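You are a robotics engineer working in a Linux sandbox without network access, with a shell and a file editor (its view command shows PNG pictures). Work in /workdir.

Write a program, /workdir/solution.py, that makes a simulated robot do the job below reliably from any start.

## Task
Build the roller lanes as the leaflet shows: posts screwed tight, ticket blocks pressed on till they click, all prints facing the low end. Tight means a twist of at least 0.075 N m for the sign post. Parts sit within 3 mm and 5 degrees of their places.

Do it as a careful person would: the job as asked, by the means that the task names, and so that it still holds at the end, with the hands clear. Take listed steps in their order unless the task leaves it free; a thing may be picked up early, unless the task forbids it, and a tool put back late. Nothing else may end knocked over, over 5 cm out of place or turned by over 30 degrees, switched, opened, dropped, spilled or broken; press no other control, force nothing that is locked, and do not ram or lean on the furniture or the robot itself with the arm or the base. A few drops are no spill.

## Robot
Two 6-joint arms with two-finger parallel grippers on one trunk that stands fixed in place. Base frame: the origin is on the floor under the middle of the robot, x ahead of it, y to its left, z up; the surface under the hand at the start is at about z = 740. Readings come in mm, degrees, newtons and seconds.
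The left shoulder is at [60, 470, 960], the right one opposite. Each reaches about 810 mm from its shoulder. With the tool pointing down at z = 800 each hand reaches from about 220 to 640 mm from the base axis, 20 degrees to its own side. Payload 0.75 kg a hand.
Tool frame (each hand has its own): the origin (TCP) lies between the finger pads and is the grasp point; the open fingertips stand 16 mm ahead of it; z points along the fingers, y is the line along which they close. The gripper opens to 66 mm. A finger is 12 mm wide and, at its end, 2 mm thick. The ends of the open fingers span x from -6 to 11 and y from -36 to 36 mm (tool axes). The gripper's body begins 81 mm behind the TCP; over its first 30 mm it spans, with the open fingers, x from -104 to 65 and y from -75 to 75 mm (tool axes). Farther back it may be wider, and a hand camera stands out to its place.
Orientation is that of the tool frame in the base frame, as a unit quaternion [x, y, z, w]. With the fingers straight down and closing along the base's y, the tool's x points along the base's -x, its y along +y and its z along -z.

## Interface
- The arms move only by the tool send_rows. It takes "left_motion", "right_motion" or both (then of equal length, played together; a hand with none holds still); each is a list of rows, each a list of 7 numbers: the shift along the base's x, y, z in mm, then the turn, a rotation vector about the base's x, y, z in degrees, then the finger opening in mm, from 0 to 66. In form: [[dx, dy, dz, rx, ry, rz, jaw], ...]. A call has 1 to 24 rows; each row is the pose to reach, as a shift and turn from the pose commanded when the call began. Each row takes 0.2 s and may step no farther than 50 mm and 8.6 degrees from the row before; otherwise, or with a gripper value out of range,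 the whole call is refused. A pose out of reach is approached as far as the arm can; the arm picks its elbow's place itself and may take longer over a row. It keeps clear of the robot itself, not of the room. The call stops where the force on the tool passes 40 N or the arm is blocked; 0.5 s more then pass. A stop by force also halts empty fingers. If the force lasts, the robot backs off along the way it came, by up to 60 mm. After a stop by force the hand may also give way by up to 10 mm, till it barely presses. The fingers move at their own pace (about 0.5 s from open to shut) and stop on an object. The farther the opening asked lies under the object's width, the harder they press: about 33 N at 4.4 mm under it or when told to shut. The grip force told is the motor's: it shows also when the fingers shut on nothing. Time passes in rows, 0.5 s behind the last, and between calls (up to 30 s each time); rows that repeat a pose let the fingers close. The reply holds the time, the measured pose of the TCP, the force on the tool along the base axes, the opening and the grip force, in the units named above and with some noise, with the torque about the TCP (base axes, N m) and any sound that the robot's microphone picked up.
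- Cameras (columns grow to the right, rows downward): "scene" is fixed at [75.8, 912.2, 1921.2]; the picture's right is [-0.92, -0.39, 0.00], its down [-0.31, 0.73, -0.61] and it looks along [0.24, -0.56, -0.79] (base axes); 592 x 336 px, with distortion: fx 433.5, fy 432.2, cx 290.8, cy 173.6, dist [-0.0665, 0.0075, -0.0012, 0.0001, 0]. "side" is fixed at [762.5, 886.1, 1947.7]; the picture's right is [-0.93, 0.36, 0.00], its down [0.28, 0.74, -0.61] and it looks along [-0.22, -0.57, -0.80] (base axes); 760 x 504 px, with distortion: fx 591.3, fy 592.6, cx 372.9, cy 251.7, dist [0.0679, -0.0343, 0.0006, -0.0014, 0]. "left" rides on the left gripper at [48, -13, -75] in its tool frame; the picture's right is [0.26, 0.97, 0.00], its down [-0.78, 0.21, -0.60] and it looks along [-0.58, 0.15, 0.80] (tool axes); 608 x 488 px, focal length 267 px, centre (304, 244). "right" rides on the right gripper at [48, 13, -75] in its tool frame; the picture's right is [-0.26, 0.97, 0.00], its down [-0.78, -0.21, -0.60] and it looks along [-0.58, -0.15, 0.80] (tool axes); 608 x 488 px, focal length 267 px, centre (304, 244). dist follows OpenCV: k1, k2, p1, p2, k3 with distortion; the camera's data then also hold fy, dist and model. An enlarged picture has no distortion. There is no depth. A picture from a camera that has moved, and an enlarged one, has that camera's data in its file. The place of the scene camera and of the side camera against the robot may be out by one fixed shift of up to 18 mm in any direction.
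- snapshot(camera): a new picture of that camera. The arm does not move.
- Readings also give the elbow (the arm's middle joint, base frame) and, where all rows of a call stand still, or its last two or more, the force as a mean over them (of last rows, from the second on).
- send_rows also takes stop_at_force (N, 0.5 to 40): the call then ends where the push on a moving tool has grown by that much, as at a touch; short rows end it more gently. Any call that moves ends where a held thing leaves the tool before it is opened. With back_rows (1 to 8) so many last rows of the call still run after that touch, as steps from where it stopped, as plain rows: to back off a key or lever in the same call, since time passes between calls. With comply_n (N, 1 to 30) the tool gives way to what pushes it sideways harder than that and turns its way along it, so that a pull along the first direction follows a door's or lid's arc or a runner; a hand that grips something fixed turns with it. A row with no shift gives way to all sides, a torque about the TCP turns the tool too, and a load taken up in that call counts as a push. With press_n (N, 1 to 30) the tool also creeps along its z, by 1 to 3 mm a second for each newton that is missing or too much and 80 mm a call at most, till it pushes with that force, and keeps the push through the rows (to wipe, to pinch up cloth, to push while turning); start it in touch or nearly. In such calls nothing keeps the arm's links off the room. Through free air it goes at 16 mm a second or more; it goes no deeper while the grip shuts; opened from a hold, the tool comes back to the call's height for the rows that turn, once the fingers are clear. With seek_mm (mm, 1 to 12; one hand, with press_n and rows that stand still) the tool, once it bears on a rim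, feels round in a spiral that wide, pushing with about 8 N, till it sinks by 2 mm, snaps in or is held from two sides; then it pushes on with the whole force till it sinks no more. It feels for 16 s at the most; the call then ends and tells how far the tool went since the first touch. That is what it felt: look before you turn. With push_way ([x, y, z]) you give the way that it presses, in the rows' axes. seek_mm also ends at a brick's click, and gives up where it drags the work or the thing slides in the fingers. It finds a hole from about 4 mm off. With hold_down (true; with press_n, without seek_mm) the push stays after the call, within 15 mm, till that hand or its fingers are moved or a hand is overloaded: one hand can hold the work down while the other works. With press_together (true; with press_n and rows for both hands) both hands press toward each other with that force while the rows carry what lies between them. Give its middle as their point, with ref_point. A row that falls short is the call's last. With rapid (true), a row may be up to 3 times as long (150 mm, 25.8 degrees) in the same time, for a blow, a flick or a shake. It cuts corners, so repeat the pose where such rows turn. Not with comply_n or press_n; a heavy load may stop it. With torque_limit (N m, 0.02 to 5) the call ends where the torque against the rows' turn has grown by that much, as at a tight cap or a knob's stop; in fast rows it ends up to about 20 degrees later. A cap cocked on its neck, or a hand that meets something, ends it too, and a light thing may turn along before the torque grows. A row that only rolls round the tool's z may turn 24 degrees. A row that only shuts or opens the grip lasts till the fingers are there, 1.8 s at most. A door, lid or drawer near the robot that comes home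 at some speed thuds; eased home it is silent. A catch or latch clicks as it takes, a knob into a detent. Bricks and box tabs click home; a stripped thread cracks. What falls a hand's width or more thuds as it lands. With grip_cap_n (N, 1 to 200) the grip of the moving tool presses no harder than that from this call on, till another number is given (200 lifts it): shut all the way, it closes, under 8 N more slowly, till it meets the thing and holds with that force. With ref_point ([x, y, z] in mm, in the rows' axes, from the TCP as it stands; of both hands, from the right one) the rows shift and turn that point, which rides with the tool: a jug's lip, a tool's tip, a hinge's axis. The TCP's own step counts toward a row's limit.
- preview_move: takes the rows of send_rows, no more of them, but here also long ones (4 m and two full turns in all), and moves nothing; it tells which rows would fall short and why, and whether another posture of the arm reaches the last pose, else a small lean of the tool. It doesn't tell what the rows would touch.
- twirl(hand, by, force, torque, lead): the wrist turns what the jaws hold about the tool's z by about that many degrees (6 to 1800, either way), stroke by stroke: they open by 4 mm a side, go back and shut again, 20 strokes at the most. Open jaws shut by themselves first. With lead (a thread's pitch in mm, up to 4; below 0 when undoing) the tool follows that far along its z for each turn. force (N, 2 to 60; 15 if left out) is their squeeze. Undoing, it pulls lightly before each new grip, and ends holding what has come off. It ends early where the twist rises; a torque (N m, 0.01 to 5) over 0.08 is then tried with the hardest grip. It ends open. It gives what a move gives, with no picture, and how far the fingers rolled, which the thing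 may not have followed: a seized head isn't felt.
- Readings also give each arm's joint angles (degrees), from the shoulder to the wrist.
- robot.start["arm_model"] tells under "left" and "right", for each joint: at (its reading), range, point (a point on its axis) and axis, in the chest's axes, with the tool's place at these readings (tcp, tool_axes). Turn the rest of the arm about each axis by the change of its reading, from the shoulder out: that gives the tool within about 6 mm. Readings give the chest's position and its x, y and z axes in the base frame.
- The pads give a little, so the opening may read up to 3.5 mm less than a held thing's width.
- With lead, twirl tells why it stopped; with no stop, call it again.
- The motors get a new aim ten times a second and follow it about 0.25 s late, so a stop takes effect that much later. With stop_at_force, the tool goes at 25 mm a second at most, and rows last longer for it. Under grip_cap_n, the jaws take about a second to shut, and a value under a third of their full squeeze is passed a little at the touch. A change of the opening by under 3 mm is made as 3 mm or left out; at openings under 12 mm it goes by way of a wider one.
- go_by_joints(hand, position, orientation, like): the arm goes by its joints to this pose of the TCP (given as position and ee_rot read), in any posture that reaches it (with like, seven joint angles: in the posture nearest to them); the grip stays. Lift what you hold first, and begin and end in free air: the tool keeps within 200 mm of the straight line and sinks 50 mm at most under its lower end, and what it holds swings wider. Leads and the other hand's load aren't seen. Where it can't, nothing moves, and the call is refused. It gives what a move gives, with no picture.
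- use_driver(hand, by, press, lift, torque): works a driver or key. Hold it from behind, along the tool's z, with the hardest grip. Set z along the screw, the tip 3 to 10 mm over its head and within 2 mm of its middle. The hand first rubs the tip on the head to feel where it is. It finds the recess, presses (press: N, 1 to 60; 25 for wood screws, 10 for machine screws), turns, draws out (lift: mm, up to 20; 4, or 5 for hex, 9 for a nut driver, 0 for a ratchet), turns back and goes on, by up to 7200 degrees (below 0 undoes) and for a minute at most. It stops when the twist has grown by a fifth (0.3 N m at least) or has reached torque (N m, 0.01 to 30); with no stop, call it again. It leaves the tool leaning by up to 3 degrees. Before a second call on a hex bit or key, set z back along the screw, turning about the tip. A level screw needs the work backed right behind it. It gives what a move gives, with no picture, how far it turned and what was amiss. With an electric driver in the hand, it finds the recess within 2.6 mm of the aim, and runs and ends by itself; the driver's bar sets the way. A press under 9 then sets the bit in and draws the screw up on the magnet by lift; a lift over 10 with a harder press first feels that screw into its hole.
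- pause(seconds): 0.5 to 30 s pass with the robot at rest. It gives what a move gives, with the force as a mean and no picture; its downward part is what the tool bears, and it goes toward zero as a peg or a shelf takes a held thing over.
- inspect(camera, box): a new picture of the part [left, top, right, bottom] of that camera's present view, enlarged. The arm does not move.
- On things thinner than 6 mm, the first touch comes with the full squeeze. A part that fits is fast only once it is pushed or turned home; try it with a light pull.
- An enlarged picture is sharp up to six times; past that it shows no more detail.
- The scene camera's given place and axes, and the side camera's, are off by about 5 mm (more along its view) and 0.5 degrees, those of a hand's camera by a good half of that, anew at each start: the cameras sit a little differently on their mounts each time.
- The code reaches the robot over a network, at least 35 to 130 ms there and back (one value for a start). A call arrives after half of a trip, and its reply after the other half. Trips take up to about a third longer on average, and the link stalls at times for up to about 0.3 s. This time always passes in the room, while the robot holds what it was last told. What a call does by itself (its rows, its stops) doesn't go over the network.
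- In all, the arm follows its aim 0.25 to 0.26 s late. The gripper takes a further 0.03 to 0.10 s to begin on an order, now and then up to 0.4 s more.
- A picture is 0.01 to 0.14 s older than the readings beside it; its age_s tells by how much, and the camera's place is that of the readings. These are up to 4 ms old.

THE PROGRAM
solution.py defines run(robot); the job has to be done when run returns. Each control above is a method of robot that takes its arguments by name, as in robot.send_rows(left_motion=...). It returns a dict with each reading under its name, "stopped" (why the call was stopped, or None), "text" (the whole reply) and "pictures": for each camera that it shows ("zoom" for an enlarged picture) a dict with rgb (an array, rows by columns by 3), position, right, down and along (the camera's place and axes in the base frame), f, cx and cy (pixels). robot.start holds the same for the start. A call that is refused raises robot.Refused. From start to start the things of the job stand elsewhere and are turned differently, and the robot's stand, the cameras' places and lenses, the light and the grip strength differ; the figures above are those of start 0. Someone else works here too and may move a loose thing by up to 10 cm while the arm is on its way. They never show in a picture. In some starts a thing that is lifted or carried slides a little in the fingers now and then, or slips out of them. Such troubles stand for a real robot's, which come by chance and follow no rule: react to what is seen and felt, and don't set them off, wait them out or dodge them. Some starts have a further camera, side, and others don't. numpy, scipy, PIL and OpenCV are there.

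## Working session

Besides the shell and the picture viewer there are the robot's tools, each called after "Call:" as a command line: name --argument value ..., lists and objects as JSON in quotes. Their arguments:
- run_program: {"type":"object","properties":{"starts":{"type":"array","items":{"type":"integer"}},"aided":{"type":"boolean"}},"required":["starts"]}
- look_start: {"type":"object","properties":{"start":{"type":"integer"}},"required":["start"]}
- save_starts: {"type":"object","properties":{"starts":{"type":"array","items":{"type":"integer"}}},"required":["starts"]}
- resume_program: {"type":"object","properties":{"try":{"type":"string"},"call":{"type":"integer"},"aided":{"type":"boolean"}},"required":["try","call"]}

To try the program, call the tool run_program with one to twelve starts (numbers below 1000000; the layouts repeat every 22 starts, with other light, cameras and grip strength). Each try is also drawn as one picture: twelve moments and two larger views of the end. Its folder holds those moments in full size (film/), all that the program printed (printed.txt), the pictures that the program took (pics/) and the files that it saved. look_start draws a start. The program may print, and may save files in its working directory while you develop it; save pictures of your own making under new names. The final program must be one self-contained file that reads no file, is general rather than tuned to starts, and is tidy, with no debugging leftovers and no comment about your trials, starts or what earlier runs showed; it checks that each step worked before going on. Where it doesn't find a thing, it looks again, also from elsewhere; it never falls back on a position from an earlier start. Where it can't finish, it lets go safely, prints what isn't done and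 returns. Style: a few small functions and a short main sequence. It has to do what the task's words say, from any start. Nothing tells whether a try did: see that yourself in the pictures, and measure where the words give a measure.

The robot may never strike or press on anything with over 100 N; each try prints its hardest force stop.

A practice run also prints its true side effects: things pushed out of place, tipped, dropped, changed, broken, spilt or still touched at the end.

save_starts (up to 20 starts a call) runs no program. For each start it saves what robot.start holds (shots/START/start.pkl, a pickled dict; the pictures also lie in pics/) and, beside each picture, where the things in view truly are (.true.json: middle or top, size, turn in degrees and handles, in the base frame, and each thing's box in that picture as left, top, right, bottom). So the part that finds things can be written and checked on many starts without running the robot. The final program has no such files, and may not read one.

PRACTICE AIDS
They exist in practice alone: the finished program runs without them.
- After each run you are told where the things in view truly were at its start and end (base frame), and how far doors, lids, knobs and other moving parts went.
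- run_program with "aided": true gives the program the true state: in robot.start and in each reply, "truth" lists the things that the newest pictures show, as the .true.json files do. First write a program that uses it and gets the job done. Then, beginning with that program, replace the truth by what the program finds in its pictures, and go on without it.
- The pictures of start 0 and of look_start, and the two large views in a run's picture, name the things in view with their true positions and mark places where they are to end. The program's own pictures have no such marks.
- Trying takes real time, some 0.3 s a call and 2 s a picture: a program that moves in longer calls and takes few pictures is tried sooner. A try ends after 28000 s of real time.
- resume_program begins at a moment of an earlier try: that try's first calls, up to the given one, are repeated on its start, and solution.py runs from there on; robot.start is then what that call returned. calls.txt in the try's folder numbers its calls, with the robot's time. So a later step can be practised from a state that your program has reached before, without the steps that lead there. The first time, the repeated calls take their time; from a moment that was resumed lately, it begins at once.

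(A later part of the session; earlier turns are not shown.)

```bash
cd /workdir && cat src/e_sight.py src/f_calib.py src/g_world.py src/h_find.py
```

```text
# ---------------------------------------------------------------- pictures

class View:
    """A picture from a hand camera, with the place that the arm's calibration gives it."""

    def __init__(self, arm, picture):
        self.arm, self.read, self.width, self.rgb = arm, arm.read, arm.width, picture["rgb"]
        self.focal, self.centre = picture["f"], np.array([picture["cx"], picture["cy"]]) - 0.5
        self.size = np.array(self.rgb.shape[1::-1])
        axes = Rotation.from_matrix(np.column_stack([picture[k] for k in ("right", "down", "along")]))
        arm.mounts.append(step_of(inverse(arm.forward(arm.read)) @ pose(picture["position"], axes.as_matrix())))
        self.smooth = cv2.GaussianBlur(self.rgb.astype(np.float32), (0, 0), 0.8)

    @property
    def tool(self):
        return self.arm.forward(self.read + self.arm.offsets)

    @property
    def camera(self):
        return self.tool @ self.arm.lens

    def pixels(self, points):
        """Where points given in the camera's frame show."""
        return points[..., :2] / np.maximum(points[..., 2:], 1.0) * self.focal + self.centre

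    @cached_property
    def clear(self):
        """The pixels that the fingers leave free."""
        mask = np.ones(self.size[::-1], np.uint8)
        for solid in fingers(self.width).at(inverse(self.arm.lens)).solids:
            cv2.fillConvexPoly(mask, cv2.convexHull(self.pixels(solid).astype(np.int32)), 0)
        mask[[0, -1]] = mask[:, [0, -1]] = 0
        return cv2.erode(mask, np.ones((7, 7), np.uint8)) > 0

    def pick(self, image, pixels):
        column, row = np.moveaxis(np.clip(np.rint(pixels), 0, self.size - 1).astype(int), -1, 0)
        return image[row, column]

    def shows(self, points):
        return (points[..., 2] > 15) & self.pick(self.clear, self.pixels(points))

    def samples(self, shape, where, hiders=(), step=5.0):
        """Points on a shape's edges that should show here, and the edges' directions."""
        local = inverse(self.camera) @ where
        eye = inverse(local)[:3, 3]
        a, b, one, other = shape.edges.transpose(1, 0, 2)
        live = ((a - eye) * one).sum(1) * ((a - eye) * other).sum(1) <= 0
        a, b = a[live], b[live]
        near, far = carry(local, a), carry(local, b)
        spans = length(np.cross(near, far)) / np.maximum(length(near + far) / 2, 60) ** 2 * self.focal
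        ends = np.cumsum(spans)
        marks = np.arange(step / 2, ends[-1], step)
        edge = np.searchsorted(ends, marks)
        points = b[edge] + ((ends[edge] - marks) / spans[edge])[:, None] * (a - b)[edge]
        keep = self.shows(carry(local, points))
        for other_shape, other_place in [(shape, where), *hiders]:
            into = inverse(other_place) @ where
            keep[keep] = ~other_shape.hides(carry(into, eye), carry(into, points[keep]))
        return points[keep], unit(b - a)[edge][keep]

    def across(self, local, points, along):
        """The pixels of edge points and the edges' normals in the picture."""
        at = self.pixels(carry(local, points))
        way = unit(self.pixels(carry(local, points + along)) - at)
        return at, way[:, ::-1] * [-1, 1]

    def nearest_edges(self, at, normal, reach):
        """For each pixel the best edge along its normal, and how plain that edge is."""
        steps = np.arange(-reach - 1.5, reach + 1.6, 0.5)
        spots = at[:, None] + steps[:, None] * normal[:, None]
        sideways = normal[:, None, ::-1] * [1.5, -1.5]
        colours = np.mean([cv2.remap(self.smooth, (spots + k * sideways).astype(np.float32), None, cv2.INTER_LINEAR,
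                                     borderMode=cv2.BORDER_REPLICATE) for k in (-1, 0, 1)], axis=0)
        change = length(colours[:, 2:] - colours[:, :-2])
        before, middle, after = change[:, :-2], change[:, 1:-1], change[:, 2:]
        contrast = middle / (colours[:, 2:-2].mean(2) + 25)
        worth = ((middle >= before) & (middle > after) & (contrast > 0.035)) * np.sqrt(contrast.clip(0, 0.4))
        best = np.arange(len(at)), (worth * np.exp(-(steps[2:-2] / reach) ** 2)).argmax(1)
        bend = np.minimum(before[best] - 2 * middle[best] + after[best], -1e-6)
        shift = steps[2:-2][best[1]] + (0.25 * (before[best] - after[best]) / bend).clip(-0.5, 0.5)
        return at + shift[:, None] * normal, (worth[best] > 0) * np.minimum(contrast[best] / 0.12, 1)

    @cached_property
    def colours(self):
        """Masks of the colours of the job, with the table's wood for a white balance."""
        logs = np.log(self.smooth + 4)
        red, blue = logs[..., 0] - logs[..., 1], logs[..., 2] - logs[..., 1]
        wooden = (abs(red - 0.2) < 0.15) & (abs(blue + 0.35) < 0.18) & (logs[..., 1] > 4.3)
        if wooden.mean() > 0.08:
            self.arm.wood = [np.median(x[wooden]) for x in (red, blue, logs[..., 1])]
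        red, blue, light = red - self.arm.wood[0] + 0.2, blue - self.arm.wood[1] - 0.32, logs[..., 1] - self.arm.wood[2]
        plain = (abs(red + 0.02) < 0.12) & (abs(blue) < 0.13)
        masks = dict(wood=(abs(red - 0.2) < 0.12) & (abs(blue + 0.34) < 0.17), white=plain & (light > 0.1),
                     grey=plain & (abs(light + 0.25) < 0.5), dark=plain & (light < -0.5), blue=abs(blue - 0.4) < 0.2,
                     navy=blue > 0.62, yellow=(blue < -0.7) & (red < 0.2), orange=(blue < -0.5) & (red > 0.36),
                     red=(blue > -0.2) & (red > 0.3))
        for printed in ("navy", "yellow", "orange"):
            masks[printed] = cv2.morphologyEx(np.uint8(masks[printed]), cv2.MORPH_CLOSE, np.ones((21, 21))) > 0
        return masks

    @cached_property
    def slopes(self):
        """The strongest colour change at each pixel, as a vector of length up to 1."""
        change = np.stack([cv2.Sobel(self.smooth, -1, 1 - k, k) / 8 for k in (0, 1)], -1)
        change = np.take_along_axis(change, length(change).argmax(2)[..., None, None], 2)[:, :, 0]
        contrast = length(change) / (self.smooth.mean(2) + 25)
        return unit(change) * ((contrast - 0.01) / 0.05).clip(0, 1)[..., None]


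class Fit:
    """The pose near a guess at which a shape's edges lie best on the edges in some views.

    spread says how far off the guess may be, in mm and degrees along the shape's own axes.
    """

    def __init__(self, views, shape, guess, spread, reaches=(6, 4, 3, 2), hiders=()):
        self.place, self.share, self.count = guess, 0.0, 0
        self.knowledge = prior = np.diag(1 / np.square(spread, dtype=float))
        for reach in reaches:
            self.pairs = [p for p in (self.match(view, shape, hiders, reach) for view in views) if p]
            if not self.pairs:
                return
            for _ in range(4):
                miss, slope, plain = (np.concatenate(x) for x in zip(*(self.misses(*p) for p in self.pairs)))
                weight = plain / (1 + (miss / (0.3 * reach)) ** 2) ** 2
                self.knowledge = slope.T * weight @ slope + prior
                pull = slope.T * weight @ miss - prior @ step_of(inverse(guess) @ self.place)
                self.place = stepped(self.place, np.linalg.solve(self.knowledge, pull))
            self.weight, self.count = weight, int(np.sum((plain > 0) & (abs(miss) < 1)))
            self.share = self.count / len(miss)

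    def match(self, view, shape, hiders, reach):
        points, along = view.samples(shape, self.place, hiders)
        if len(points):
            at, normal = view.across(inverse(view.camera) @ self.place, points, along)
            return (view, points, normal, *view.nearest_edges(at, normal, reach))

    def misses(self, view, points, normal, found, plain):
        local = inverse(view.camera) @ self.place
        seen = carry(local, points)
        slope = np.c_[normal, -(normal * seen[:, :2]).sum(1) / seen[:, 2]] * view.focal / seen[:, 2:] @ local[:3, :3]
        return ((found - view.pixels(seen)) * normal).sum(1), np.c_[slope, np.radians(np.cross(points, slope))], plain

    @property
    def doubt(self):
        return np.sqrt(np.diag(np.linalg.inv(self.knowledge)))


def scan(view, shape, guess, steps, hiders=(), best=3):
    """Those steps from a guess that put the shape's edges best on the picture's."""
    points, along = view.samples(shape, guess, hiders)
    if len(points) < 8:
        return []
    points, along = (x[::len(points) // 150 + 1] for x in (points, along))
    local = inverse(view.camera) @ guess
    turns = local[:3, :3] @ turn(steps[:, 3:])
    seen = points @ turns.transpose(0, 2, 1) + carry(local, steps[:, :3])[:, None]
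    at = view.pixels(seen)
    way = unit(view.pixels(seen + along @ turns.transpose(0, 2, 1)) - at)
    slope = view.pick(view.slopes, at)
    agree = abs(way[..., 0] * slope[..., 1] - way[..., 1] * slope[..., 0]) - abs((way * slope).sum(2))
    score, found = (agree * view.pick(view.clear, at)).mean(1), []
    for _ in range(best):
        k = score.argmax()
        found.append(stepped(guess, steps[k]))
        score[length(at - at[k]).mean(1) < 3] = -1
    return found


def lattice(spread, counts):
    return np.array(list(itertools.product(*(np.linspace(-s, s, n) if n > 1 else [0] for s, n in zip(spread, counts)))))


# ---------------------------------------------------------------- calibration

def calibrate(arms, sights, deck):
    """Joint offsets, camera mounts and the deck's pose that agree with all sights of the deck.

    A sight is a view, the deck's pose in its camera and the weights of that pose.
    """
    usual = np.tile(np.r_[np.full(6, 3.0), np.full(3, 3.0), np.full(3, 0.3)], len(arms))

    def misfit(values):
        for arm, own in zip(arms, values[3:].reshape(-1, 12)):
            arm.offsets, arm.mount_error = own[:6], own[6:]
        where = flat(*values[:2], DECK_TOP, values[2])
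        misses = [weights @ step_of(inverse(view.camera @ seen) @ where) for view, seen, weights in sights]
        return np.concatenate([m / (1 + m @ m / 60) ** 0.25 for m in misses] + [values[3:] / usual])

    first = np.concatenate([deck[:2, 3], [yaw_of(deck)], *(np.r_[arm.offsets, arm.mount_error] for arm in arms)])
    values = least_squares(misfit, first, method="lm", xtol=1e-5, ftol=1e-5).x
    misses = misfit(values)[:6 * len(sights)].reshape(-1, 6)
    return flat(*values[:2], DECK_TOP, values[2]), length(misses)


def sight_of(view, fit):
    scatter = np.linalg.inv(fit.knowledge) + np.diag(np.repeat([0.25, 0.05], 3) ** 2)
    return view, inverse(view.camera) @ fit.place, np.linalg.cholesky(np.linalg.inv(scatter)).T


# ---------------------------------------------------------------- the things on the table

PALM = box((-104, 65), (-75, 75), (-111, -81)) + box((28, 68), (-35, 35), (-85, -66))
WRIST = box((-104, 45), (-45, 45), (-245, -111))
PALM_POINTS = np.vstack([corners(np.linspace(-104, 65, 10), np.linspace(-75, 75, 9), (-111, -81)),
                         corners((28, 48, 68), np.linspace(-35, 35, 5), [-66]),
                         corners((-104, -55, 0, 45), (-45, 0, 45), np.linspace(-245, -130, 6))])


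@lru_cache(maxsize=32)
def hand(opening):
    return fingers(opening) + PALM + WRIST


def apart(one, here, other, there):
    """About how far two shapes are from each other."""
    into = inverse(here) @ there
    return min(one.distance(carry(into, other.cloud)).min(), other.distance(carry(inverse(into), one.cloud)).min())


def spins(axis, step):
    return np.array([pose(by=axis * degrees) for degrees in range(0, 360, step)])


def pinch(points, axis, width, depth, cost=0.0, rolls=(np.eye(4),)):
    """Grips that close along an axis, from all sides: the tool's pose, the point held, the width and a cost."""
    first = np.cross(axis, Z if axis[2] == 0 else X)
    frame = pose(by=np.column_stack([first, axis, np.cross(first, axis)]))
    flips = spins(Z, 180) if len(rolls) == 1 else [np.eye(4)]
    return [(roll @ pose(point) @ frame @ flip @ tilt @ pose((-2.5, 0, -depth)), point, width, cost)
            for point in points for roll in rolls for flip in flips for tilt in spins(Y, 10)]


class Kind:
    """A sort of thing: its shape, its colours, the ways it can lie, its depth in its seat, grips and symmetries.

    A mark is a patch on a face (its middle and two half sides) that bears a print or a hole (1) or is plain (-1).
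    """

    def __init__(self, name, shape, colours="", rests=(0 * X,), entry=0.0, grips=(), same=(np.eye(4),), marks=()):
        self.name, self.shape, self.colours, self.entry = name, shape, colours.split(), entry
        self.same, self.marks, self.unusual = np.array(same), marks, 0.25 * (name == "header")
        self.middle = (shape.cloud.min(0) + shape.cloud.max(0)) / 2
        self.rests = [pose(by=by) @ pose(-self.middle) for by in rests]
        self.rests = [shifted(rest, -carry(rest, shape.cloud)[:, 2].min() * UP) for rest in self.rests]
        self.grips, self.points, self.widths, self.costs = (np.array([grip[k] for grip in grips]) for k in range(4))

    @cached_property
    def likeness(self):
        """For each grip a number that it shares with those that the part's symmetry makes the same."""
        return ((self.same[:, None] @ self.grips).reshape(len(self.same), -1, 16) @ np.sqrt(np.arange(2, 18))).min(0).round(3)

    def opening(self, k):
        return min(self.widths[k] + 12, 66)

    @lru_cache(maxsize=None)
    def fits(self, k):
        """Whether the open hand in this grip stays clear of the part itself."""
        return apart(hand(self.opening(k)), self.grips[k], self.shape, np.eye(4)) > 1.5


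ROLLS, SPINS = spins(X, 15), spins(Z, 15)
BLOCK_GRIPS = (pinch([(0, 0, 20)], Y, 18, 6) + pinch([(-18, 0, 20), (18, 0, 20)], Y, 18, 6, 0.4)
               + pinch([(x, 0, 16) for x in (-18, 0, 18)], Z, 32, 11, 0.2)
               + pinch([(x, y, 16) for x in (-18, 0, 18) for y in (-4, 4)], Z, 32, 11, 0.7)
               + pinch([(0, y, 16) for y in (-3, 3)], X, 60, 11, 2))
BLOCK_MARKS = [((0, -9, 16), 24 * X, 12 * Z, 1), ((0, 9, 16), 12 * Z, 24 * X, -1),
               ((0, 0, 0), 5 * Y, 9 * X, 1), ((0, 0, 32), 9 * X, 5 * Y, -1)]
KINDS = {kind.name: kind for kind in (
    Kind("deck", DECK, "dark grey"),
    Kind("mat", MAT, "blue white"),
    Kind("holder", HOLDER, "blue grey dark red"),
    Kind("post", POST, "grey white dark", [90 * X], 11.5, same=SPINS,
         grips=pinch([(0, 0, 70)], Y, 15, 6, 0, SPINS) + pinch([(0, 0, 92), (0, 0, 44)], Y, 15, 6, 0.3, SPINS)),
    Kind("rail", RAIL, "grey dark", [0 * X, 90 * Y, -90 * Y], 11,
         grips=pinch([(0, 12, 27), (0, -36, 22)], X, 16, 5) + pinch([(0, 60, 32), (0, -78, 42)], X, 16, 5, 0.8)
         + pinch([(0, 12, 20)], Z, 40, 10, 1)),
    Kind("roller", ROLLER, "white", entry=24.5, same=np.concatenate([ROLLS, ROLLS @ flat(0, 0, 0, 180)]),
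         grips=pinch([(0, 0, 0)], Y, 22, 9.5, 0, ROLLS) + pinch([(0, 0, 0)], Y, 22, 13, 0.5, ROLLS)
         + pinch([(-22, 0, 0), (22, 0, 0)], Y, 22, 13, 0.8, ROLLS)),
    Kind("stop", STOP, "red", [90 * X], 50.5, same=spins(Z, 180),
         grips=pinch([(0, 0, 42)], Y, 9, 7) + pinch([(-24, 0, 42), (24, 0, 42)], Y, 9, 7, 0.8)
         + pinch([(-30, 0, 30), (0, 0, 30), (30, 0, 30)], Z, 60, 14, 1)),
    Kind("yellow block", BLOCK, "yellow", [0 * X, 90 * X, 90 * Y], 12, BLOCK_GRIPS, marks=BLOCK_MARKS),
    Kind("orange block", BLOCK, "orange", [0 * X, 90 * X, 90 * Y], 12, BLOCK_GRIPS, marks=BLOCK_MARKS),
    Kind("header", HEADER, "navy", [0 * X, 90 * X, -122 * X], 19,
         marks=[((0, -14, 25), 75 * X, 12 * Z, 1), ((0, -10, 34), 8 * Z, 75 * X, -1)],
         grips=pinch([(0, -12, 34)], Y, 4, 4) + pinch([(-35, -12, 34), (35, -12, 34)], Y, 4, 4, 0.5)
         + pinch([(-70, -12, 34), (70, -12, 34)], Y, 4, 4, 1.2) + pinch([(x, -8, 25) for x in (-40, 0, 40)], Z, 50, 10, 1)))}


class Thing:
    """A part or a fixture; one that sits in a fixture or a hand has its pose given in that one's frame."""

    def __init__(self, kind, local, fixture=None):
        self.kind, self.shape, self.local, self.fixture = kind, kind.shape, local, fixture
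        self.examined = not kind.marks

    @property
    def place(self):
        return self.fixture.place @ self.local if self.fixture else self.local

    @property
    def middle(self):
        return carry(self.place, self.kind.middle)


CORNER, CELL, SIZE = np.array([100.0, -850.0]), 2.0, np.array([425, 850])
GRID = np.dstack([*np.meshgrid(*(CORNER[k] + CELL * np.arange(SIZE[k]) for k in (0, 1))), np.zeros(SIZE[::-1])])


def cells(points):
    return np.rint((points[..., :2] - CORNER) / CELL).clip(0, SIZE - 1).astype(np.int32)


def grown(image, by):
    return cv2.dilate(image, cv2.getStructuringElement(cv2.MORPH_ELLIPSE, (2 * round(by / CELL) + 1,) * 2))


def heights(things, ground=TABLE):
    result = np.full(SIZE[::-1], ground, np.float32)
    solids = [carry(thing.place, solid) for thing in things for solid in thing.shape.solids]
    for solid in sorted(solids, key=lambda s: s[:, 2].max()):
        cv2.fillConvexPoly(result, cv2.convexHull(cells(solid)), solid[:, 2].max())
    return result


class Relief:
    """The heights of things over the table and the shapes in the air, for a quick test of where a hand may be."""

    def __init__(self, things, ground, aloft=()):
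        self.heights, self.aloft = heights(things, ground), aloft
        self.near, self.far = grown(self.heights, 2), grown(self.heights, 10)

    def room(self, points, wide=True):
        """How far some points keep from all that is there."""
        column, row = cells(points).T
        above = points[:, 2] - (self.far if wide else self.near)[row, column]
        return min([above.min()] + [shape.distance(carry(inverse(at), points)).min() for shape, at in self.aloft])

    def admits(self, tool, opening, least=0.5):
        return self.room(carry(tool, fingers(opening).cloud), False) > least and self.room(carry(tool, PALM_POINTS)) > 5


# ---------------------------------------------------------------- finding things

def mosaic(views, colours, z):
    """How much of some colours the views show over each cell of the table, at a height."""
    total, weight, grid = 0.0, 1e-16, np.float32(GRID + z * UP)
    for view in views:
        into = np.float32(inverse(view.camera))
        seen = cv2.transform(grid, into[:3])
        at = np.float32(view.pixels(seen))
        masks = np.uint8(np.dstack([view.clear, np.any([view.colours[colour] for colour in colours], 0)]))
        clear, coloured = cv2.split(cv2.remap(masks, at, None, cv2.INTER_NEAREST))
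        trust = clear * (seen[..., 2] > 15) / np.einsum("ijk,ijk->ij", seen, seen) ** 2
        total, weight = total + trust * coloured, weight + trust
    return np.float32(total / weight)


def patches(mask, least, area):
    """The parts of a mask that are at least so wide and so large."""
    wide = grown(1 - grown(1 - np.uint8(mask), least / 2), least / 2)
    _, labels, stats, _ = cv2.connectedComponentsWithStats(wide)
    return wide * (stats[labels, cv2.CC_STAT_AREA] * CELL ** 2 > area)


def filled(points, size=SIZE):
    return cv2.fillConvexPoly(np.zeros(size[::-1], np.float32), cv2.convexHull(np.int32(points)), 1)


def best_cover(mask, points):
    """The flat pose at which the outline of some points covers a mask best, with least of the mask around it."""
    half, best = int(length(points[:, :2]).max() / CELL) + 8, (-np.inf, None)
    for yaw in np.arange(0, 180, 6):
        inside = filled(np.rint(carry(flat(0, 0, 0, yaw), points)[:, :2] / CELL + half), (2 * half + 1,) * 2)
        around = grown(inside, 14) - grown(inside, 4)
        score = cv2.filter2D(mask, -1, inside / inside.sum() - 0.8 * around / around.sum(), borderType=0)
        at = np.unravel_index(score.argmax(), score.shape)
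        if score[at] > best[0]:
            best = score[at], flat(*GRID[at], yaw)
    return best


def facing(camera, place, mark):
    """How squarely a camera looks at a mark."""
    middle, across, up, _ = mark
    return unit(carry(inverse(place), camera[:3, 3]) - middle) @ unit(np.cross(across, up))


def marks_agree(view, kind, place):
    """From 1 down to -1 for each mark in view: whether prints and holes show where they should, and only there."""
    total, grid = 0.0, lattice((1, 1), (15, 15))
    for mark in kind.marks:
        middle, across, up, sign = mark
        seen = carry(inverse(view.camera) @ place, middle + grid @ [across, up])
        if facing(view.camera, place, mark) > 0.3 and view.shows(seen).all():
            dim, bright = np.percentile(view.pick(view.smooth, view.pixels(seen))[:, :2].sum(1), [12, 85])
            total += sign * np.clip((1 - dim / bright - 0.11) / 0.06, -1, 1)
    return total


def best_fit(views, shape, guess, steps, spread, hiders=(), reaches=(8, 5, 3, 2, 2)):
    starts = [guess] + scan(views[0], shape, guess, steps, hiders, 2)
    return max((Fit(views, shape, start, spread, reaches, hiders) for start in starts), key=lambda fit: fit.count)


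def consensus(views, kind, shape, base, rest, hiders):
    """How well the nearest views show a thing that rests near a base, and the pose that they give it."""
    def worth(view):
        seen = carry(inverse(view.camera) @ base @ rest, shape.cloud)
        return view.shows(seen).mean() ** 2 / length(seen).mean()

    views, steps = sorted(views, key=worth)[-3:], lattice((10, 10, 0, 0, 0, 4), (9, 9, 1, 1, 1, 3))
    fits = [best_fit([view], shape.at(rest), base, steps, (4, 4, 3, 1, 2, 3), hiders, (5, 3, 2)) for view in views]
    weights = np.array([fit.count * fit.share for fit in fits]) + 1e-6
    shares = [fit.share + 0.1 * marks_agree(view, kind, fit.place @ rest) for view, fit in zip(views, fits)]
    step = np.average([step_of(inverse(base) @ fit.place) for fit in fits], 0, weights)
    return np.average(shares, weights=weights), stepped(base, step) @ rest


def locate(views, kind, shape, count, free, ground, hiders):
    """The places of so many things of a kind on the free cells of the table, or of as many as show."""
    outlines, places = [carry(rest, kind.shape.cloud) for rest in kind.rests], []
    masks = [mosaic(views, kind.colours, TABLE + np.clip(14, top / 2, top)) for top in np.max(outlines, 1)[:, 2]]
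    for _ in range(count + 3):
        found = []
        for rest, points, mask in zip(kind.rests, outlines, masks):
            cover, where = best_cover(mask * free, points)
            under = filled(cells(carry(where, points)))
            for flip in (0, 180) * (cover > 0.3):
                base = where @ flat(0, 0, np.average(ground, weights=under), flip)
                share, place = consensus(views, kind, shape, base, rest, hiders)
                found.append((share + 0.2 * cover - kind.unusual * (rest is not kind.rests[0]), place, under))
        if not found or sum(score > 0.88 for score, _ in places) == count:
            break
        score, place, under = max(found, key=lambda f: f[0])
        free = free * (1 - grown(under, 2))
        places.append((score, place))
    say("  locate", kind.name, np.array([score for score, _ in places]))
    return [place for score, place in sorted(places, key=lambda p: -p[0])[:count] if score > 0.68]
```

```bash
cd /workdir && cat src/i_plan.py src/j_bench.py
```

```text
# ---------------------------------------------------------------- planning

Grip = namedtuple("Grip", "arm k nudge opening")
DEAR = 7.0
NUDGES = np.array(list(itertools.product((0, -15, 15, -30, 30, -45, 45), (0, -8, 8, -20, 20, -32, 32, -44, 44))))


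def strain(arm, tools, lift=0.0):
    """What tool poses cost an arm: leaning and the ends of its range count, out of reach is endless."""
    lean, costs = angle(tools[..., :3, 2], -UP), np.full(tools.shape[:-2], np.inf)
    near = (lean < 75) & (arm.stretch(tools) < REACH)
    if near.any():
        spare = np.minimum(arm.spare(tools[near]), arm.spare(pose(lift * UP) @ tools[near]) + 3)
        costs[near] = np.where(spare > 3, (lean[near] / 40) ** 2 + 6 / spare.clip(1), np.inf)
    return costs


def cheapest(costs, limit=DEAR):
    """The indices of an array's entries under a limit, the least first."""
    under = np.argwhere(costs < limit)
    return [tuple(index) for index in under[np.argsort(costs[costs < limit], kind="stable")]]


def raised(arm, tool, by):
    """A pose higher up, drawn in toward the shoulder as far as the reach needs it."""
    tool = shifted(tool, by * UP)
    inward = unit((arm.shoulder - tool[:3, 3]) * [1, 1, 0])
    while arm.stretch(tool) > REACH - 2 and length((arm.shoulder - tool[:3, 3])[:2]) > 200:
        tool = shifted(tool, 2 * inward)
    return tool


def askew(kind, place, k, nudge):
    """The tool poses of some grips, turned about the point held: round the upright, and rolled across the jaws."""
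    tools, points = place @ kind.grips[k], carry(place, kind.points[k])
    tools[..., :3, 3] -= points
    tools[..., :3, :] = turn(nudge[0] * UP) @ turn(nudge[1] * unit(np.cross(tools[..., :3, 1], UP))) @ tools[..., :3, :]
    tools[..., :3, 3] += points
    return tools


class Takes:
    """The ways for an arm to take a part. A loose part may be met askew, as the closing fingers swing it into line."""

    def __init__(self, arm, thing, relief, nudged):
        self.arm, self.thing, self.relief = arm, thing, relief
        kind, place = thing.kind, thing.place
        self.nudges = NUDGES if nudged and not thing.fixture else NUDGES[:1]
        self.costs = np.full((len(self.nudges), len(kind.grips)), np.inf)
        axes = place[2, :3] @ kind.grips[:, :3, :3]
        ks = np.flatnonzero((axes[:, 2] < -0.2) & (abs(axes[:, 1]) < 0.6))
        for costs, nudge in zip(self.costs, self.nudges):
            costs[ks] = strain(arm, askew(kind, place, ks, nudge), 10) + kind.costs[ks] + length(nudge) / 20

    def grip(self, n, k):
        """This way as a grip, or None where the hand has no room."""
        kind, place, nudge = self.thing.kind, self.thing.place, self.nudges[n]
        tool = askew(kind, place, k, nudge)
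        opening = min(kind.opening(k) + 0.6 * abs(nudge[0]) + 0.4 * abs(nudge[1]) * (kind.name != "roller"), 66)
        free = (self.relief.admits(tool, opening, -2.5 if n else 0.5) and self.relief.admits(backed(tool, 20), opening)
                and kind.fits(k))
        if free and n:
            swung = carry(askew(kind, place, k, nudge * [1, 0]) @ inverse(kind.grips[k]), kind.shape.cloud)
            free = (self.relief.room(swung[swung[:, 2] > TABLE + 12], False) > -8
                    and apart(hand(opening), tool, kind.shape, place) > 2)
        return Grip(self.arm, k, nudge, opening) if free else None


class Sets:
    """What it costs an arm to set a part down, in each grip, at the best of some places."""

    def __init__(self, arm, kind, places, relief):
        self.arm, self.kind, self.places, self.relief = arm, kind, places, relief
        self.costs = strain(arm, places[:, None] @ kind.grips, kind.entry + 15) + kind.costs
        self.least = self.costs.min(0)

    def cost(self, k):
        for n, in cheapest(self.costs[:, k]):
            if self.relief.admits(self.places[n] @ self.kind.grips[k], self.kind.opening(k)) and self.kind.fits(k):
                break
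            self.costs[n, k] = np.inf
        self.least[k] = self.costs[:, k].min()
        return self.least[k]


class Relay:
    """What it costs an arm to hand a part on to the arm that sets it down, in each grip."""

    def __init__(self, arm, onward):
        self.arm, self.kind, self.onward, self.relief = arm, onward.kind, onward, onward.relief
        self.least, self.known = self.kind.costs + onward.least.min() + 2.5, {}

    def cost(self, k):
        kind = self.kind
        if kind.likeness[k] not in self.known and len(self.known) < 60 and kind.fits(k):
            self.known[kind.likeness[k]] = 2 + meeting(self.arm, inverse(kind.grips[k]), kind.widths[k], self.onward, 3)[0]
        return self.known.get(kind.likeness[k], np.inf)


@lru_cache(maxsize=2)
def offers(arm):
    """Tool poses in which an arm can hold a part out to the other one, and their costs."""
    tools = np.array([pointing((x, arm.sign * 15, 985), heading, lean, -arm.sign * toward) for x in (270, 350)
                      for heading in range(0, 360, 20) for lean in (15, 35, 55, 72) for toward in range(0, 181, 30)])
    spare = np.minimum(arm.spare(tools), arm.spare(tools @ pose((0, 0, -60))))
    return tools[spare > 8], 6 / spare[spare > 8]


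def meeting(giver, hold, width, onward, tries=15):
    """The best way to pass a held part to the other hand: its cost, the giver's pose and the taker's grip."""
    taker, kind, (tools, costs), best = onward.arm, onward.kind, offers(giver), (np.inf, None, None)
    takings = hold @ kind.grips
    splay = angle(takings[:, :3, 2], Z)
    awkward = np.where(splay > 55, ((splay - 100) / 60) ** 2, np.inf)
    for k, in cheapest(awkward + onward.least, 2 * DEAR)[:600]:
        if awkward[k] + onward.least[k] > best[0] or not tries:
            break
        if all(apart(hand(round(width)), np.eye(4), hand(opening), backed(takings[k], by)) > 7
               for opening, by in ((kind.opening(k), 0), (66, 55))):
            spare = np.minimum(taker.spare(tools @ takings[k]), taker.spare(tools @ backed(takings[k], 70)))
            gap = giver.sign * (tools @ [0, 0, -HAND, 1] - tools @ takings[k] @ [0, 0, -HAND, 1])[:, 1]
            total = np.where((spare > 8) & (gap > 170), costs + 6 / spare.clip(1) + 60 / gap.clip(1), np.inf) + awkward[k]
            free = (n for n, in cheapest(total) if onward.relief.admits(tools[n], width, 30)
                    and onward.relief.admits(tools[n] @ takings[k], 66, 30))
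            n = next(free, None)
            cost = np.inf if n is None else total[n] + onward.cost(k)
            tries -= cost < np.inf
            if cost < best[0]:
                best = cost, tools[n], k
    return best


def plan(take, onward, limit):
    """The cost and the grip of the cheapest way under a limit to take a part and pass it on, or set it down."""
    best, floor = (limit, None), take.costs + onward.least
    for n, k in cheapest(floor, limit):
        if floor[n, k] > best[0] - 0.3:
            break
        grip = take.grip(n, k) if take.costs[n, k] + onward.least[k] < best[0] else None
        if grip and take.costs[n, k] + onward.cost(k) < best[0]:
            best = take.costs[n, k] + onward.cost(k), grip
    return best


def travel(arm, goal, relief, load):
    """Swings an arm to a pose, over or round whatever is in between."""
    points = np.vstack([fingers(round(arm.width)).cloud[::3], PALM_POINTS, load[::2]])
    ends = [relief.room(carry(tool, points)) for tool in (arm.tool, goal)]
    asides = [(0, up) for up in range(0, 300, 50)] + [(90, 0), (90, 90)]
    for away, back in sorted(itertools.product(asides, repeat=2), key=np.sum):
        marks = [raised(arm, backed(tool, by), up) for tool, (by, up) in ((arm.tool, away), (goal, back)) if by or up]
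        joints = arm.joints(np.array([arm.tool, *marks, goal]))
        path = np.vstack([np.linspace(a, b, 14) for a, b in zip(joints, joints[1:])])
        if (all(arm.spare(mark) > 0 for mark in marks)
                and all(relief.room(carry(arm.forward(q), points)) > min(25, min(ends) - 3) for q in path)):
            return arm.swing(*marks, goal)
    raise Trouble("no free way for the %s hand" % arm.side)


# ---------------------------------------------------------------- knowing the table

STOCK = ([("rail", flat(x, 0, 0)) for x in (0, 50, 100)] + [("post", flat(x, 40, 0)) for x in (160, 215)]
         + [("stop", flat(185, y, -12)) for y in (-35, -85)])
COUNTS = {"deck": 1, "mat": 1, "holder": 1, "yellow block": 1, "orange block": 1, "header": 1, "roller": 8}
SURVEY = [(270, 430, 0), (420, 430, 0), (500, 420, 22), (480, 150, 22), (410, 160, 0), (270, 150, 0)]


class Bench:
    """The two arms and all that is known of the table."""

    def __init__(self, robot):
        self.robot, self.arms = robot, [Arm(robot, "left"), Arm(robot, "right")]
        self.things, self.ground, self.table = [], TABLE, None

    def other(self, arm):
        return self.arms[arm is self.arms[0]]

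    def all(self, name):
        return [thing for thing in self.things if thing.kind.name == name]

    def one(self, name):
        for thing in self.all(name):
            return thing
        raise Trouble("the %s is not to be seen" % name)

    def held(self, arm):
        return next((thing for thing in self.things if thing.fixture is arm), None)

    def lying(self, *without):
        return [thing for thing in self.things if thing not in without and thing.fixture not in (*self.arms, *without)]

    def relief(self, *without):
        return Relief(self.lying(*without), self.ground)

    def hiders(self, near, *without):
        return [(thing.shape, thing.place) for thing in self.lying(*without) if length(thing.middle - near) < 200]

    def whole(self, fixture, *without):
        """A fixture's shape with all that sits in it."""
        return sum((thing.shape.at(thing.local) for thing in self.things
                    if thing.fixture is fixture and thing not in without), fixture.shape)

    def go(self, arm, goal):
        other, load = self.other(arm), self.held(arm)
        aloft = [(hand(round(other.width)), other.tool)] + [(t.shape, t.place) for t in self.things if t.fixture is other]
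        travel(arm, goal, Relief(self.lying(), self.ground, aloft),
               carry(load.local, load.shape.cloud) if load else np.empty((0, 3)))

    def park(self, arm):
        home = pointing((280, arm.sign * 470, 1060), 0)
        if length(arm.miss(home)) > 30:
            self.go(arm, home)


def snap(arm, part=None):
    reply = arm.robot.inspect(camera=arm.side, box=list(part)) if part else arm.robot.snapshot(camera=arm.side)
    return View(arm, reply["pictures"]["zoom" if part else arm.side])


def level(where, z):
    return flat(*where[:2, 3], z, yaw_of(where))


def viewpoint(arm, target, heading, lean, toward, distance):
    """A tool pose whose camera sees a target over the finger tips."""
    tool = pointing((0, 0, 0), heading, lean, toward)
    return shifted(tool, target - tool[:3, :3] @ (arm.lens[:3, 3] + distance * unit([-0.32, 0.08 * arm.sign, 1])))


def tour(bench, poses):
    """Pictures from some poses for each arm, while the other one keeps away."""
    views = []
    for arm in bench.arms:
        bench.park(bench.other(arm))
        for tool in poses(arm):
            bench.go(arm, tool)
            views.append(snap(arm))
    return views


def overview(bench):
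    return tour(bench, lambda arm: [raised(arm, pointing((x, arm.sign * y, 1090), 0, lean), 0) for x, y, lean in SURVEY])


def table_in(views):
    """The cells that show wood, and those of the whole table top."""
    wood = mosaic(views, ["wood"], TABLE) > 0.5
    return wood, filled(np.argwhere(patches(wood, 14, 16000))[:, ::-1])


def round_about(arm, deck):
    """Ten unlike poses from which an arm's camera sees the deck."""
    draws = np.random.default_rng(2).uniform((-50, -50, -200, 0, -110, 230), (50, 50, 70, 35, 20, 400), (1500, 6))
    tools = (viewpoint(arm, deck[:3, 3] + (x, y, 0), arm.sign * heading, lean, arm.sign * toward, distance)
             for x, y, heading, lean, toward, distance in draws)
    tools = itertools.islice((tool for tool in tools if tool[2, 3] > 930 and tool[0, 3] < 600 and arm.spare(tool) > 8), 10)
    return sorted(tools, key=lambda tool: arm.joints(tool)[5])


def learn_arms(bench, views):
    """Calibrates both arms on the deck, which some first views show."""
    outline = carry(KINDS["deck"].rests[0], DECK.cloud)
    deck = level(best_cover(mosaic(views, KINDS["deck"].colours, DECK_TOP) * table_in(views)[1], outline)[1], DECK_TOP)
    views, free = tour(bench, lambda arm: round_about(arm, deck)), (20, 20, 20, 5, 5, 5)
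    for steps in (lattice((48, 48, 0, 0, 0, 8), (29, 29, 1, 1, 1, 5)), lattice((12, 12, 0, 0, 0, 2), (9, 9, 1, 1, 1, 3))):
        fits = [best_fit([view], DECK, deck, steps, free, reaches=(16, 10, 6, 4, 3, 2, 2)) for view in views]
        turned = [Fit([view], DECK, fit.place @ flat(0, 0, 0, 180), free, (4, 3, 2)) for view, fit in zip(views, fits)]
        say("  flip", sum(fit.count for fit in fits), sum(fit.count for fit in turned), np.array([fit.share for fit in fits]))
        if sum(fit.count for fit in turned) > sum(fit.count for fit in fits):
            fits, deck = turned, deck @ flat(0, 0, 0, 180)
        sights = [sight_of(view, fit) for view, fit in zip(views, fits) if fit.share > 0.6]
        if min(sum(view.arm is arm for view, _, _ in sights) for arm in bench.arms) < 3:
            raise Trouble("the deck is not to be seen")
        deck, misses = calibrate(bench.arms, sights, deck)
        say("  calibrated", misses)


def take_stock(bench, views):
    """Finds the fixtures, the loose parts and, as rising ground, whatever else stands on the table."""
    wood, bench.table = table_in(views)
    free, ground = bench.table, heights([])
    bench.things = [thing for thing in bench.things if thing.fixture or thing.kind.name in ("deck", "holder")]
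    for name, count in COUNTS.items():
        kind, known = KINDS[name], bench.all(name)
        if name == "yellow block":
            strange = patches(free * ~wood * (grown(ground, 10) == TABLE), 60, 20000)
            bench.ground = TABLE + 2 * CELL * cv2.distanceTransform(strange, cv2.DIST_L2, 3)
            free = bench.table * (1 - grown(strange, 6))
        if name in ("deck", "holder"):
            find_fixture(bench, views, kind, free * (ground == TABLE))
        elif count > len(known):
            taken = heights([thing for thing in bench.lying() if thing.kind.name != "mat"]) > TABLE
            hiders = [(thing.shape, thing.place) for thing in bench.lying()]
            bench.things += [Thing(kind, place)
                             for place in locate(views, kind, kind.shape, count - len(known), free * ~taken, ground, hiders)]
        if name in ("deck", "mat", "holder"):
            ground = heights(bench.all(name), ground)


def find_fixture(bench, views, kind, free):
    if not bench.all(kind.name):
        bench.things.append(Thing(kind, np.eye(4)))
        bench.things += [Thing(KINDS[name], seat, bench.things[-1]) for name, seat in STOCK if kind.name == "holder"]
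    fixture = bench.one(kind.name)
    places = locate(views, kind, bench.whole(fixture), 1, free, heights([]), ())
    if not places:
        raise Trouble("the %s is not to be seen" % kind.name)
    fixture.local = level(places[0], DECK_TOP if kind.name == "deck" else HOLDER_TOP)


def sight_fixture(bench, views, fixture, hiders=()):
    """A fixture's pose as these views show it, which cancels the arm's own error there."""
    shape = bench.whole(fixture)
    fit = best_fit(views, shape, fixture.place, lattice((9, 9, 0, 0, 0, 2), (9, 9, 1, 1, 1, 3)),
                   (2, 2, 2, 0.6, 0.6, 0.8), hiders, (10, 6, 4, 3, 2))
    say("  fixture", fixture.kind.name, "%.2f" % fit.share, fit.count, step_of(inverse(fixture.place) @ fit.place), fit.doubt)
    show(views, [(shape, fit.place)], hiders)
    if fit.share < 0.4:
        raise Trouble("the %s is not where it was" % fixture.kind.name)
    fixture.local = level(fit.place, fixture.local[2, 3])
    return fit.place


def sight_part(views, thing, hiders, spread=(4, 4, 2.5, 1.5, 1.5, 4)):
    """The pose of a loose part, or of one in the other hand."""
    guess = flat(*thing.middle, yaw_of(thing.place))
    shape = thing.shape.at(inverse(guess) @ thing.place)
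    fit = best_fit(views, shape, guess, lattice((10, 10, 0, 0, 0, 8), (11, 11, 1, 1, 1, 5)), spread, hiders)
    say("  part", thing.kind.name, "%.2f" % fit.share, fit.count, step_of(inverse(guess) @ fit.place), fit.doubt)
    show(views, [(shape, fit.place)], hiders)
    if fit.share < 0.4:
        raise Trouble("the %s is not where it was" % thing.kind.name)
    return fit.place @ inverse(guess) @ thing.place


def sight_held(views, thing):
    """Finds where a part really sits in the fingers: it can slide along the pads and swing between them."""
    shape, tool = thing.shape.at(thing.local), views[0].tool
    fit = best_fit(views, shape, tool, lattice((10, 0, 6, 0, 14, 0), (17, 1, 7, 1, 23, 1)), (3, 0.6, 3, 0.8, 4, 0.8),
                   reaches=(10, 6, 4, 3, 2, 2))
    say("  held", thing.kind.name, "%.2f" % fit.share, fit.count, step_of(inverse(tool) @ fit.place), fit.doubt)
    show(views, [(shape, fit.place)])
    thing.local = inverse(tool) @ fit.place @ thing.local


def examine(bench, thing):
    """Reads from close by which way round a printed part lies."""
    kind, relief, looks = thing.kind, bench.relief(), []
    pairs = list(zip(kind.marks[::2], kind.marks[1::2]))
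    for arm, heading, lean, toward in itertools.product(bench.arms, range(0, 360, 30), (0, 20, 40), range(0, 360, 45)):
        tool = viewpoint(arm, thing.middle, heading, lean, toward, 230)
        square = min(max(facing(tool @ arm.lens, thing.place, mark) for mark in pair) for pair in pairs)
        if square > 0.35 and arm.spare(tool) > 6 and relief.admits(tool, 66, 25):
            looks.append((min(square, 0.65) - strain(arm, tool) / 20, arm, tool))
    for _, arm, tool in sorted(looks, key=lambda look: -look[0])[:30:10]:
        bench.park(bench.other(arm))
        bench.go(arm, tool)
        column, row = carry(inverse(arm.lens) @ inverse(arm.tool), thing.middle)[:2] * 267 / 220 + (304, 244)
        half = 30 + 1.2 * length(kind.shape.cloud - kind.middle).max()
        view = snap(arm, np.clip([column - half, row - half, column + half, row + half], 0, [608, 488] * 2).astype(int).tolist())
        place = sight_part([view], thing, bench.hiders(thing.middle, thing))
        pivot = np.mean([mark[0] for mark in kind.marks[:2]], 0)
        twins = [place @ about(pivot, by) for by in (0 * Z, 180 * Z, 180 * X, 180 * Y)[:2 * len(pairs)]]
        scores = [marks_agree(view, kind, twin) for twin in twins]
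        say("  marks", np.array(scores))
        if max(scores) > len(pairs) - 0.5:
            thing.local, thing.examined = twins[np.argmax(scores)], True
            return
    raise Trouble("the print of the %s can't be made out" % kind.name)
```

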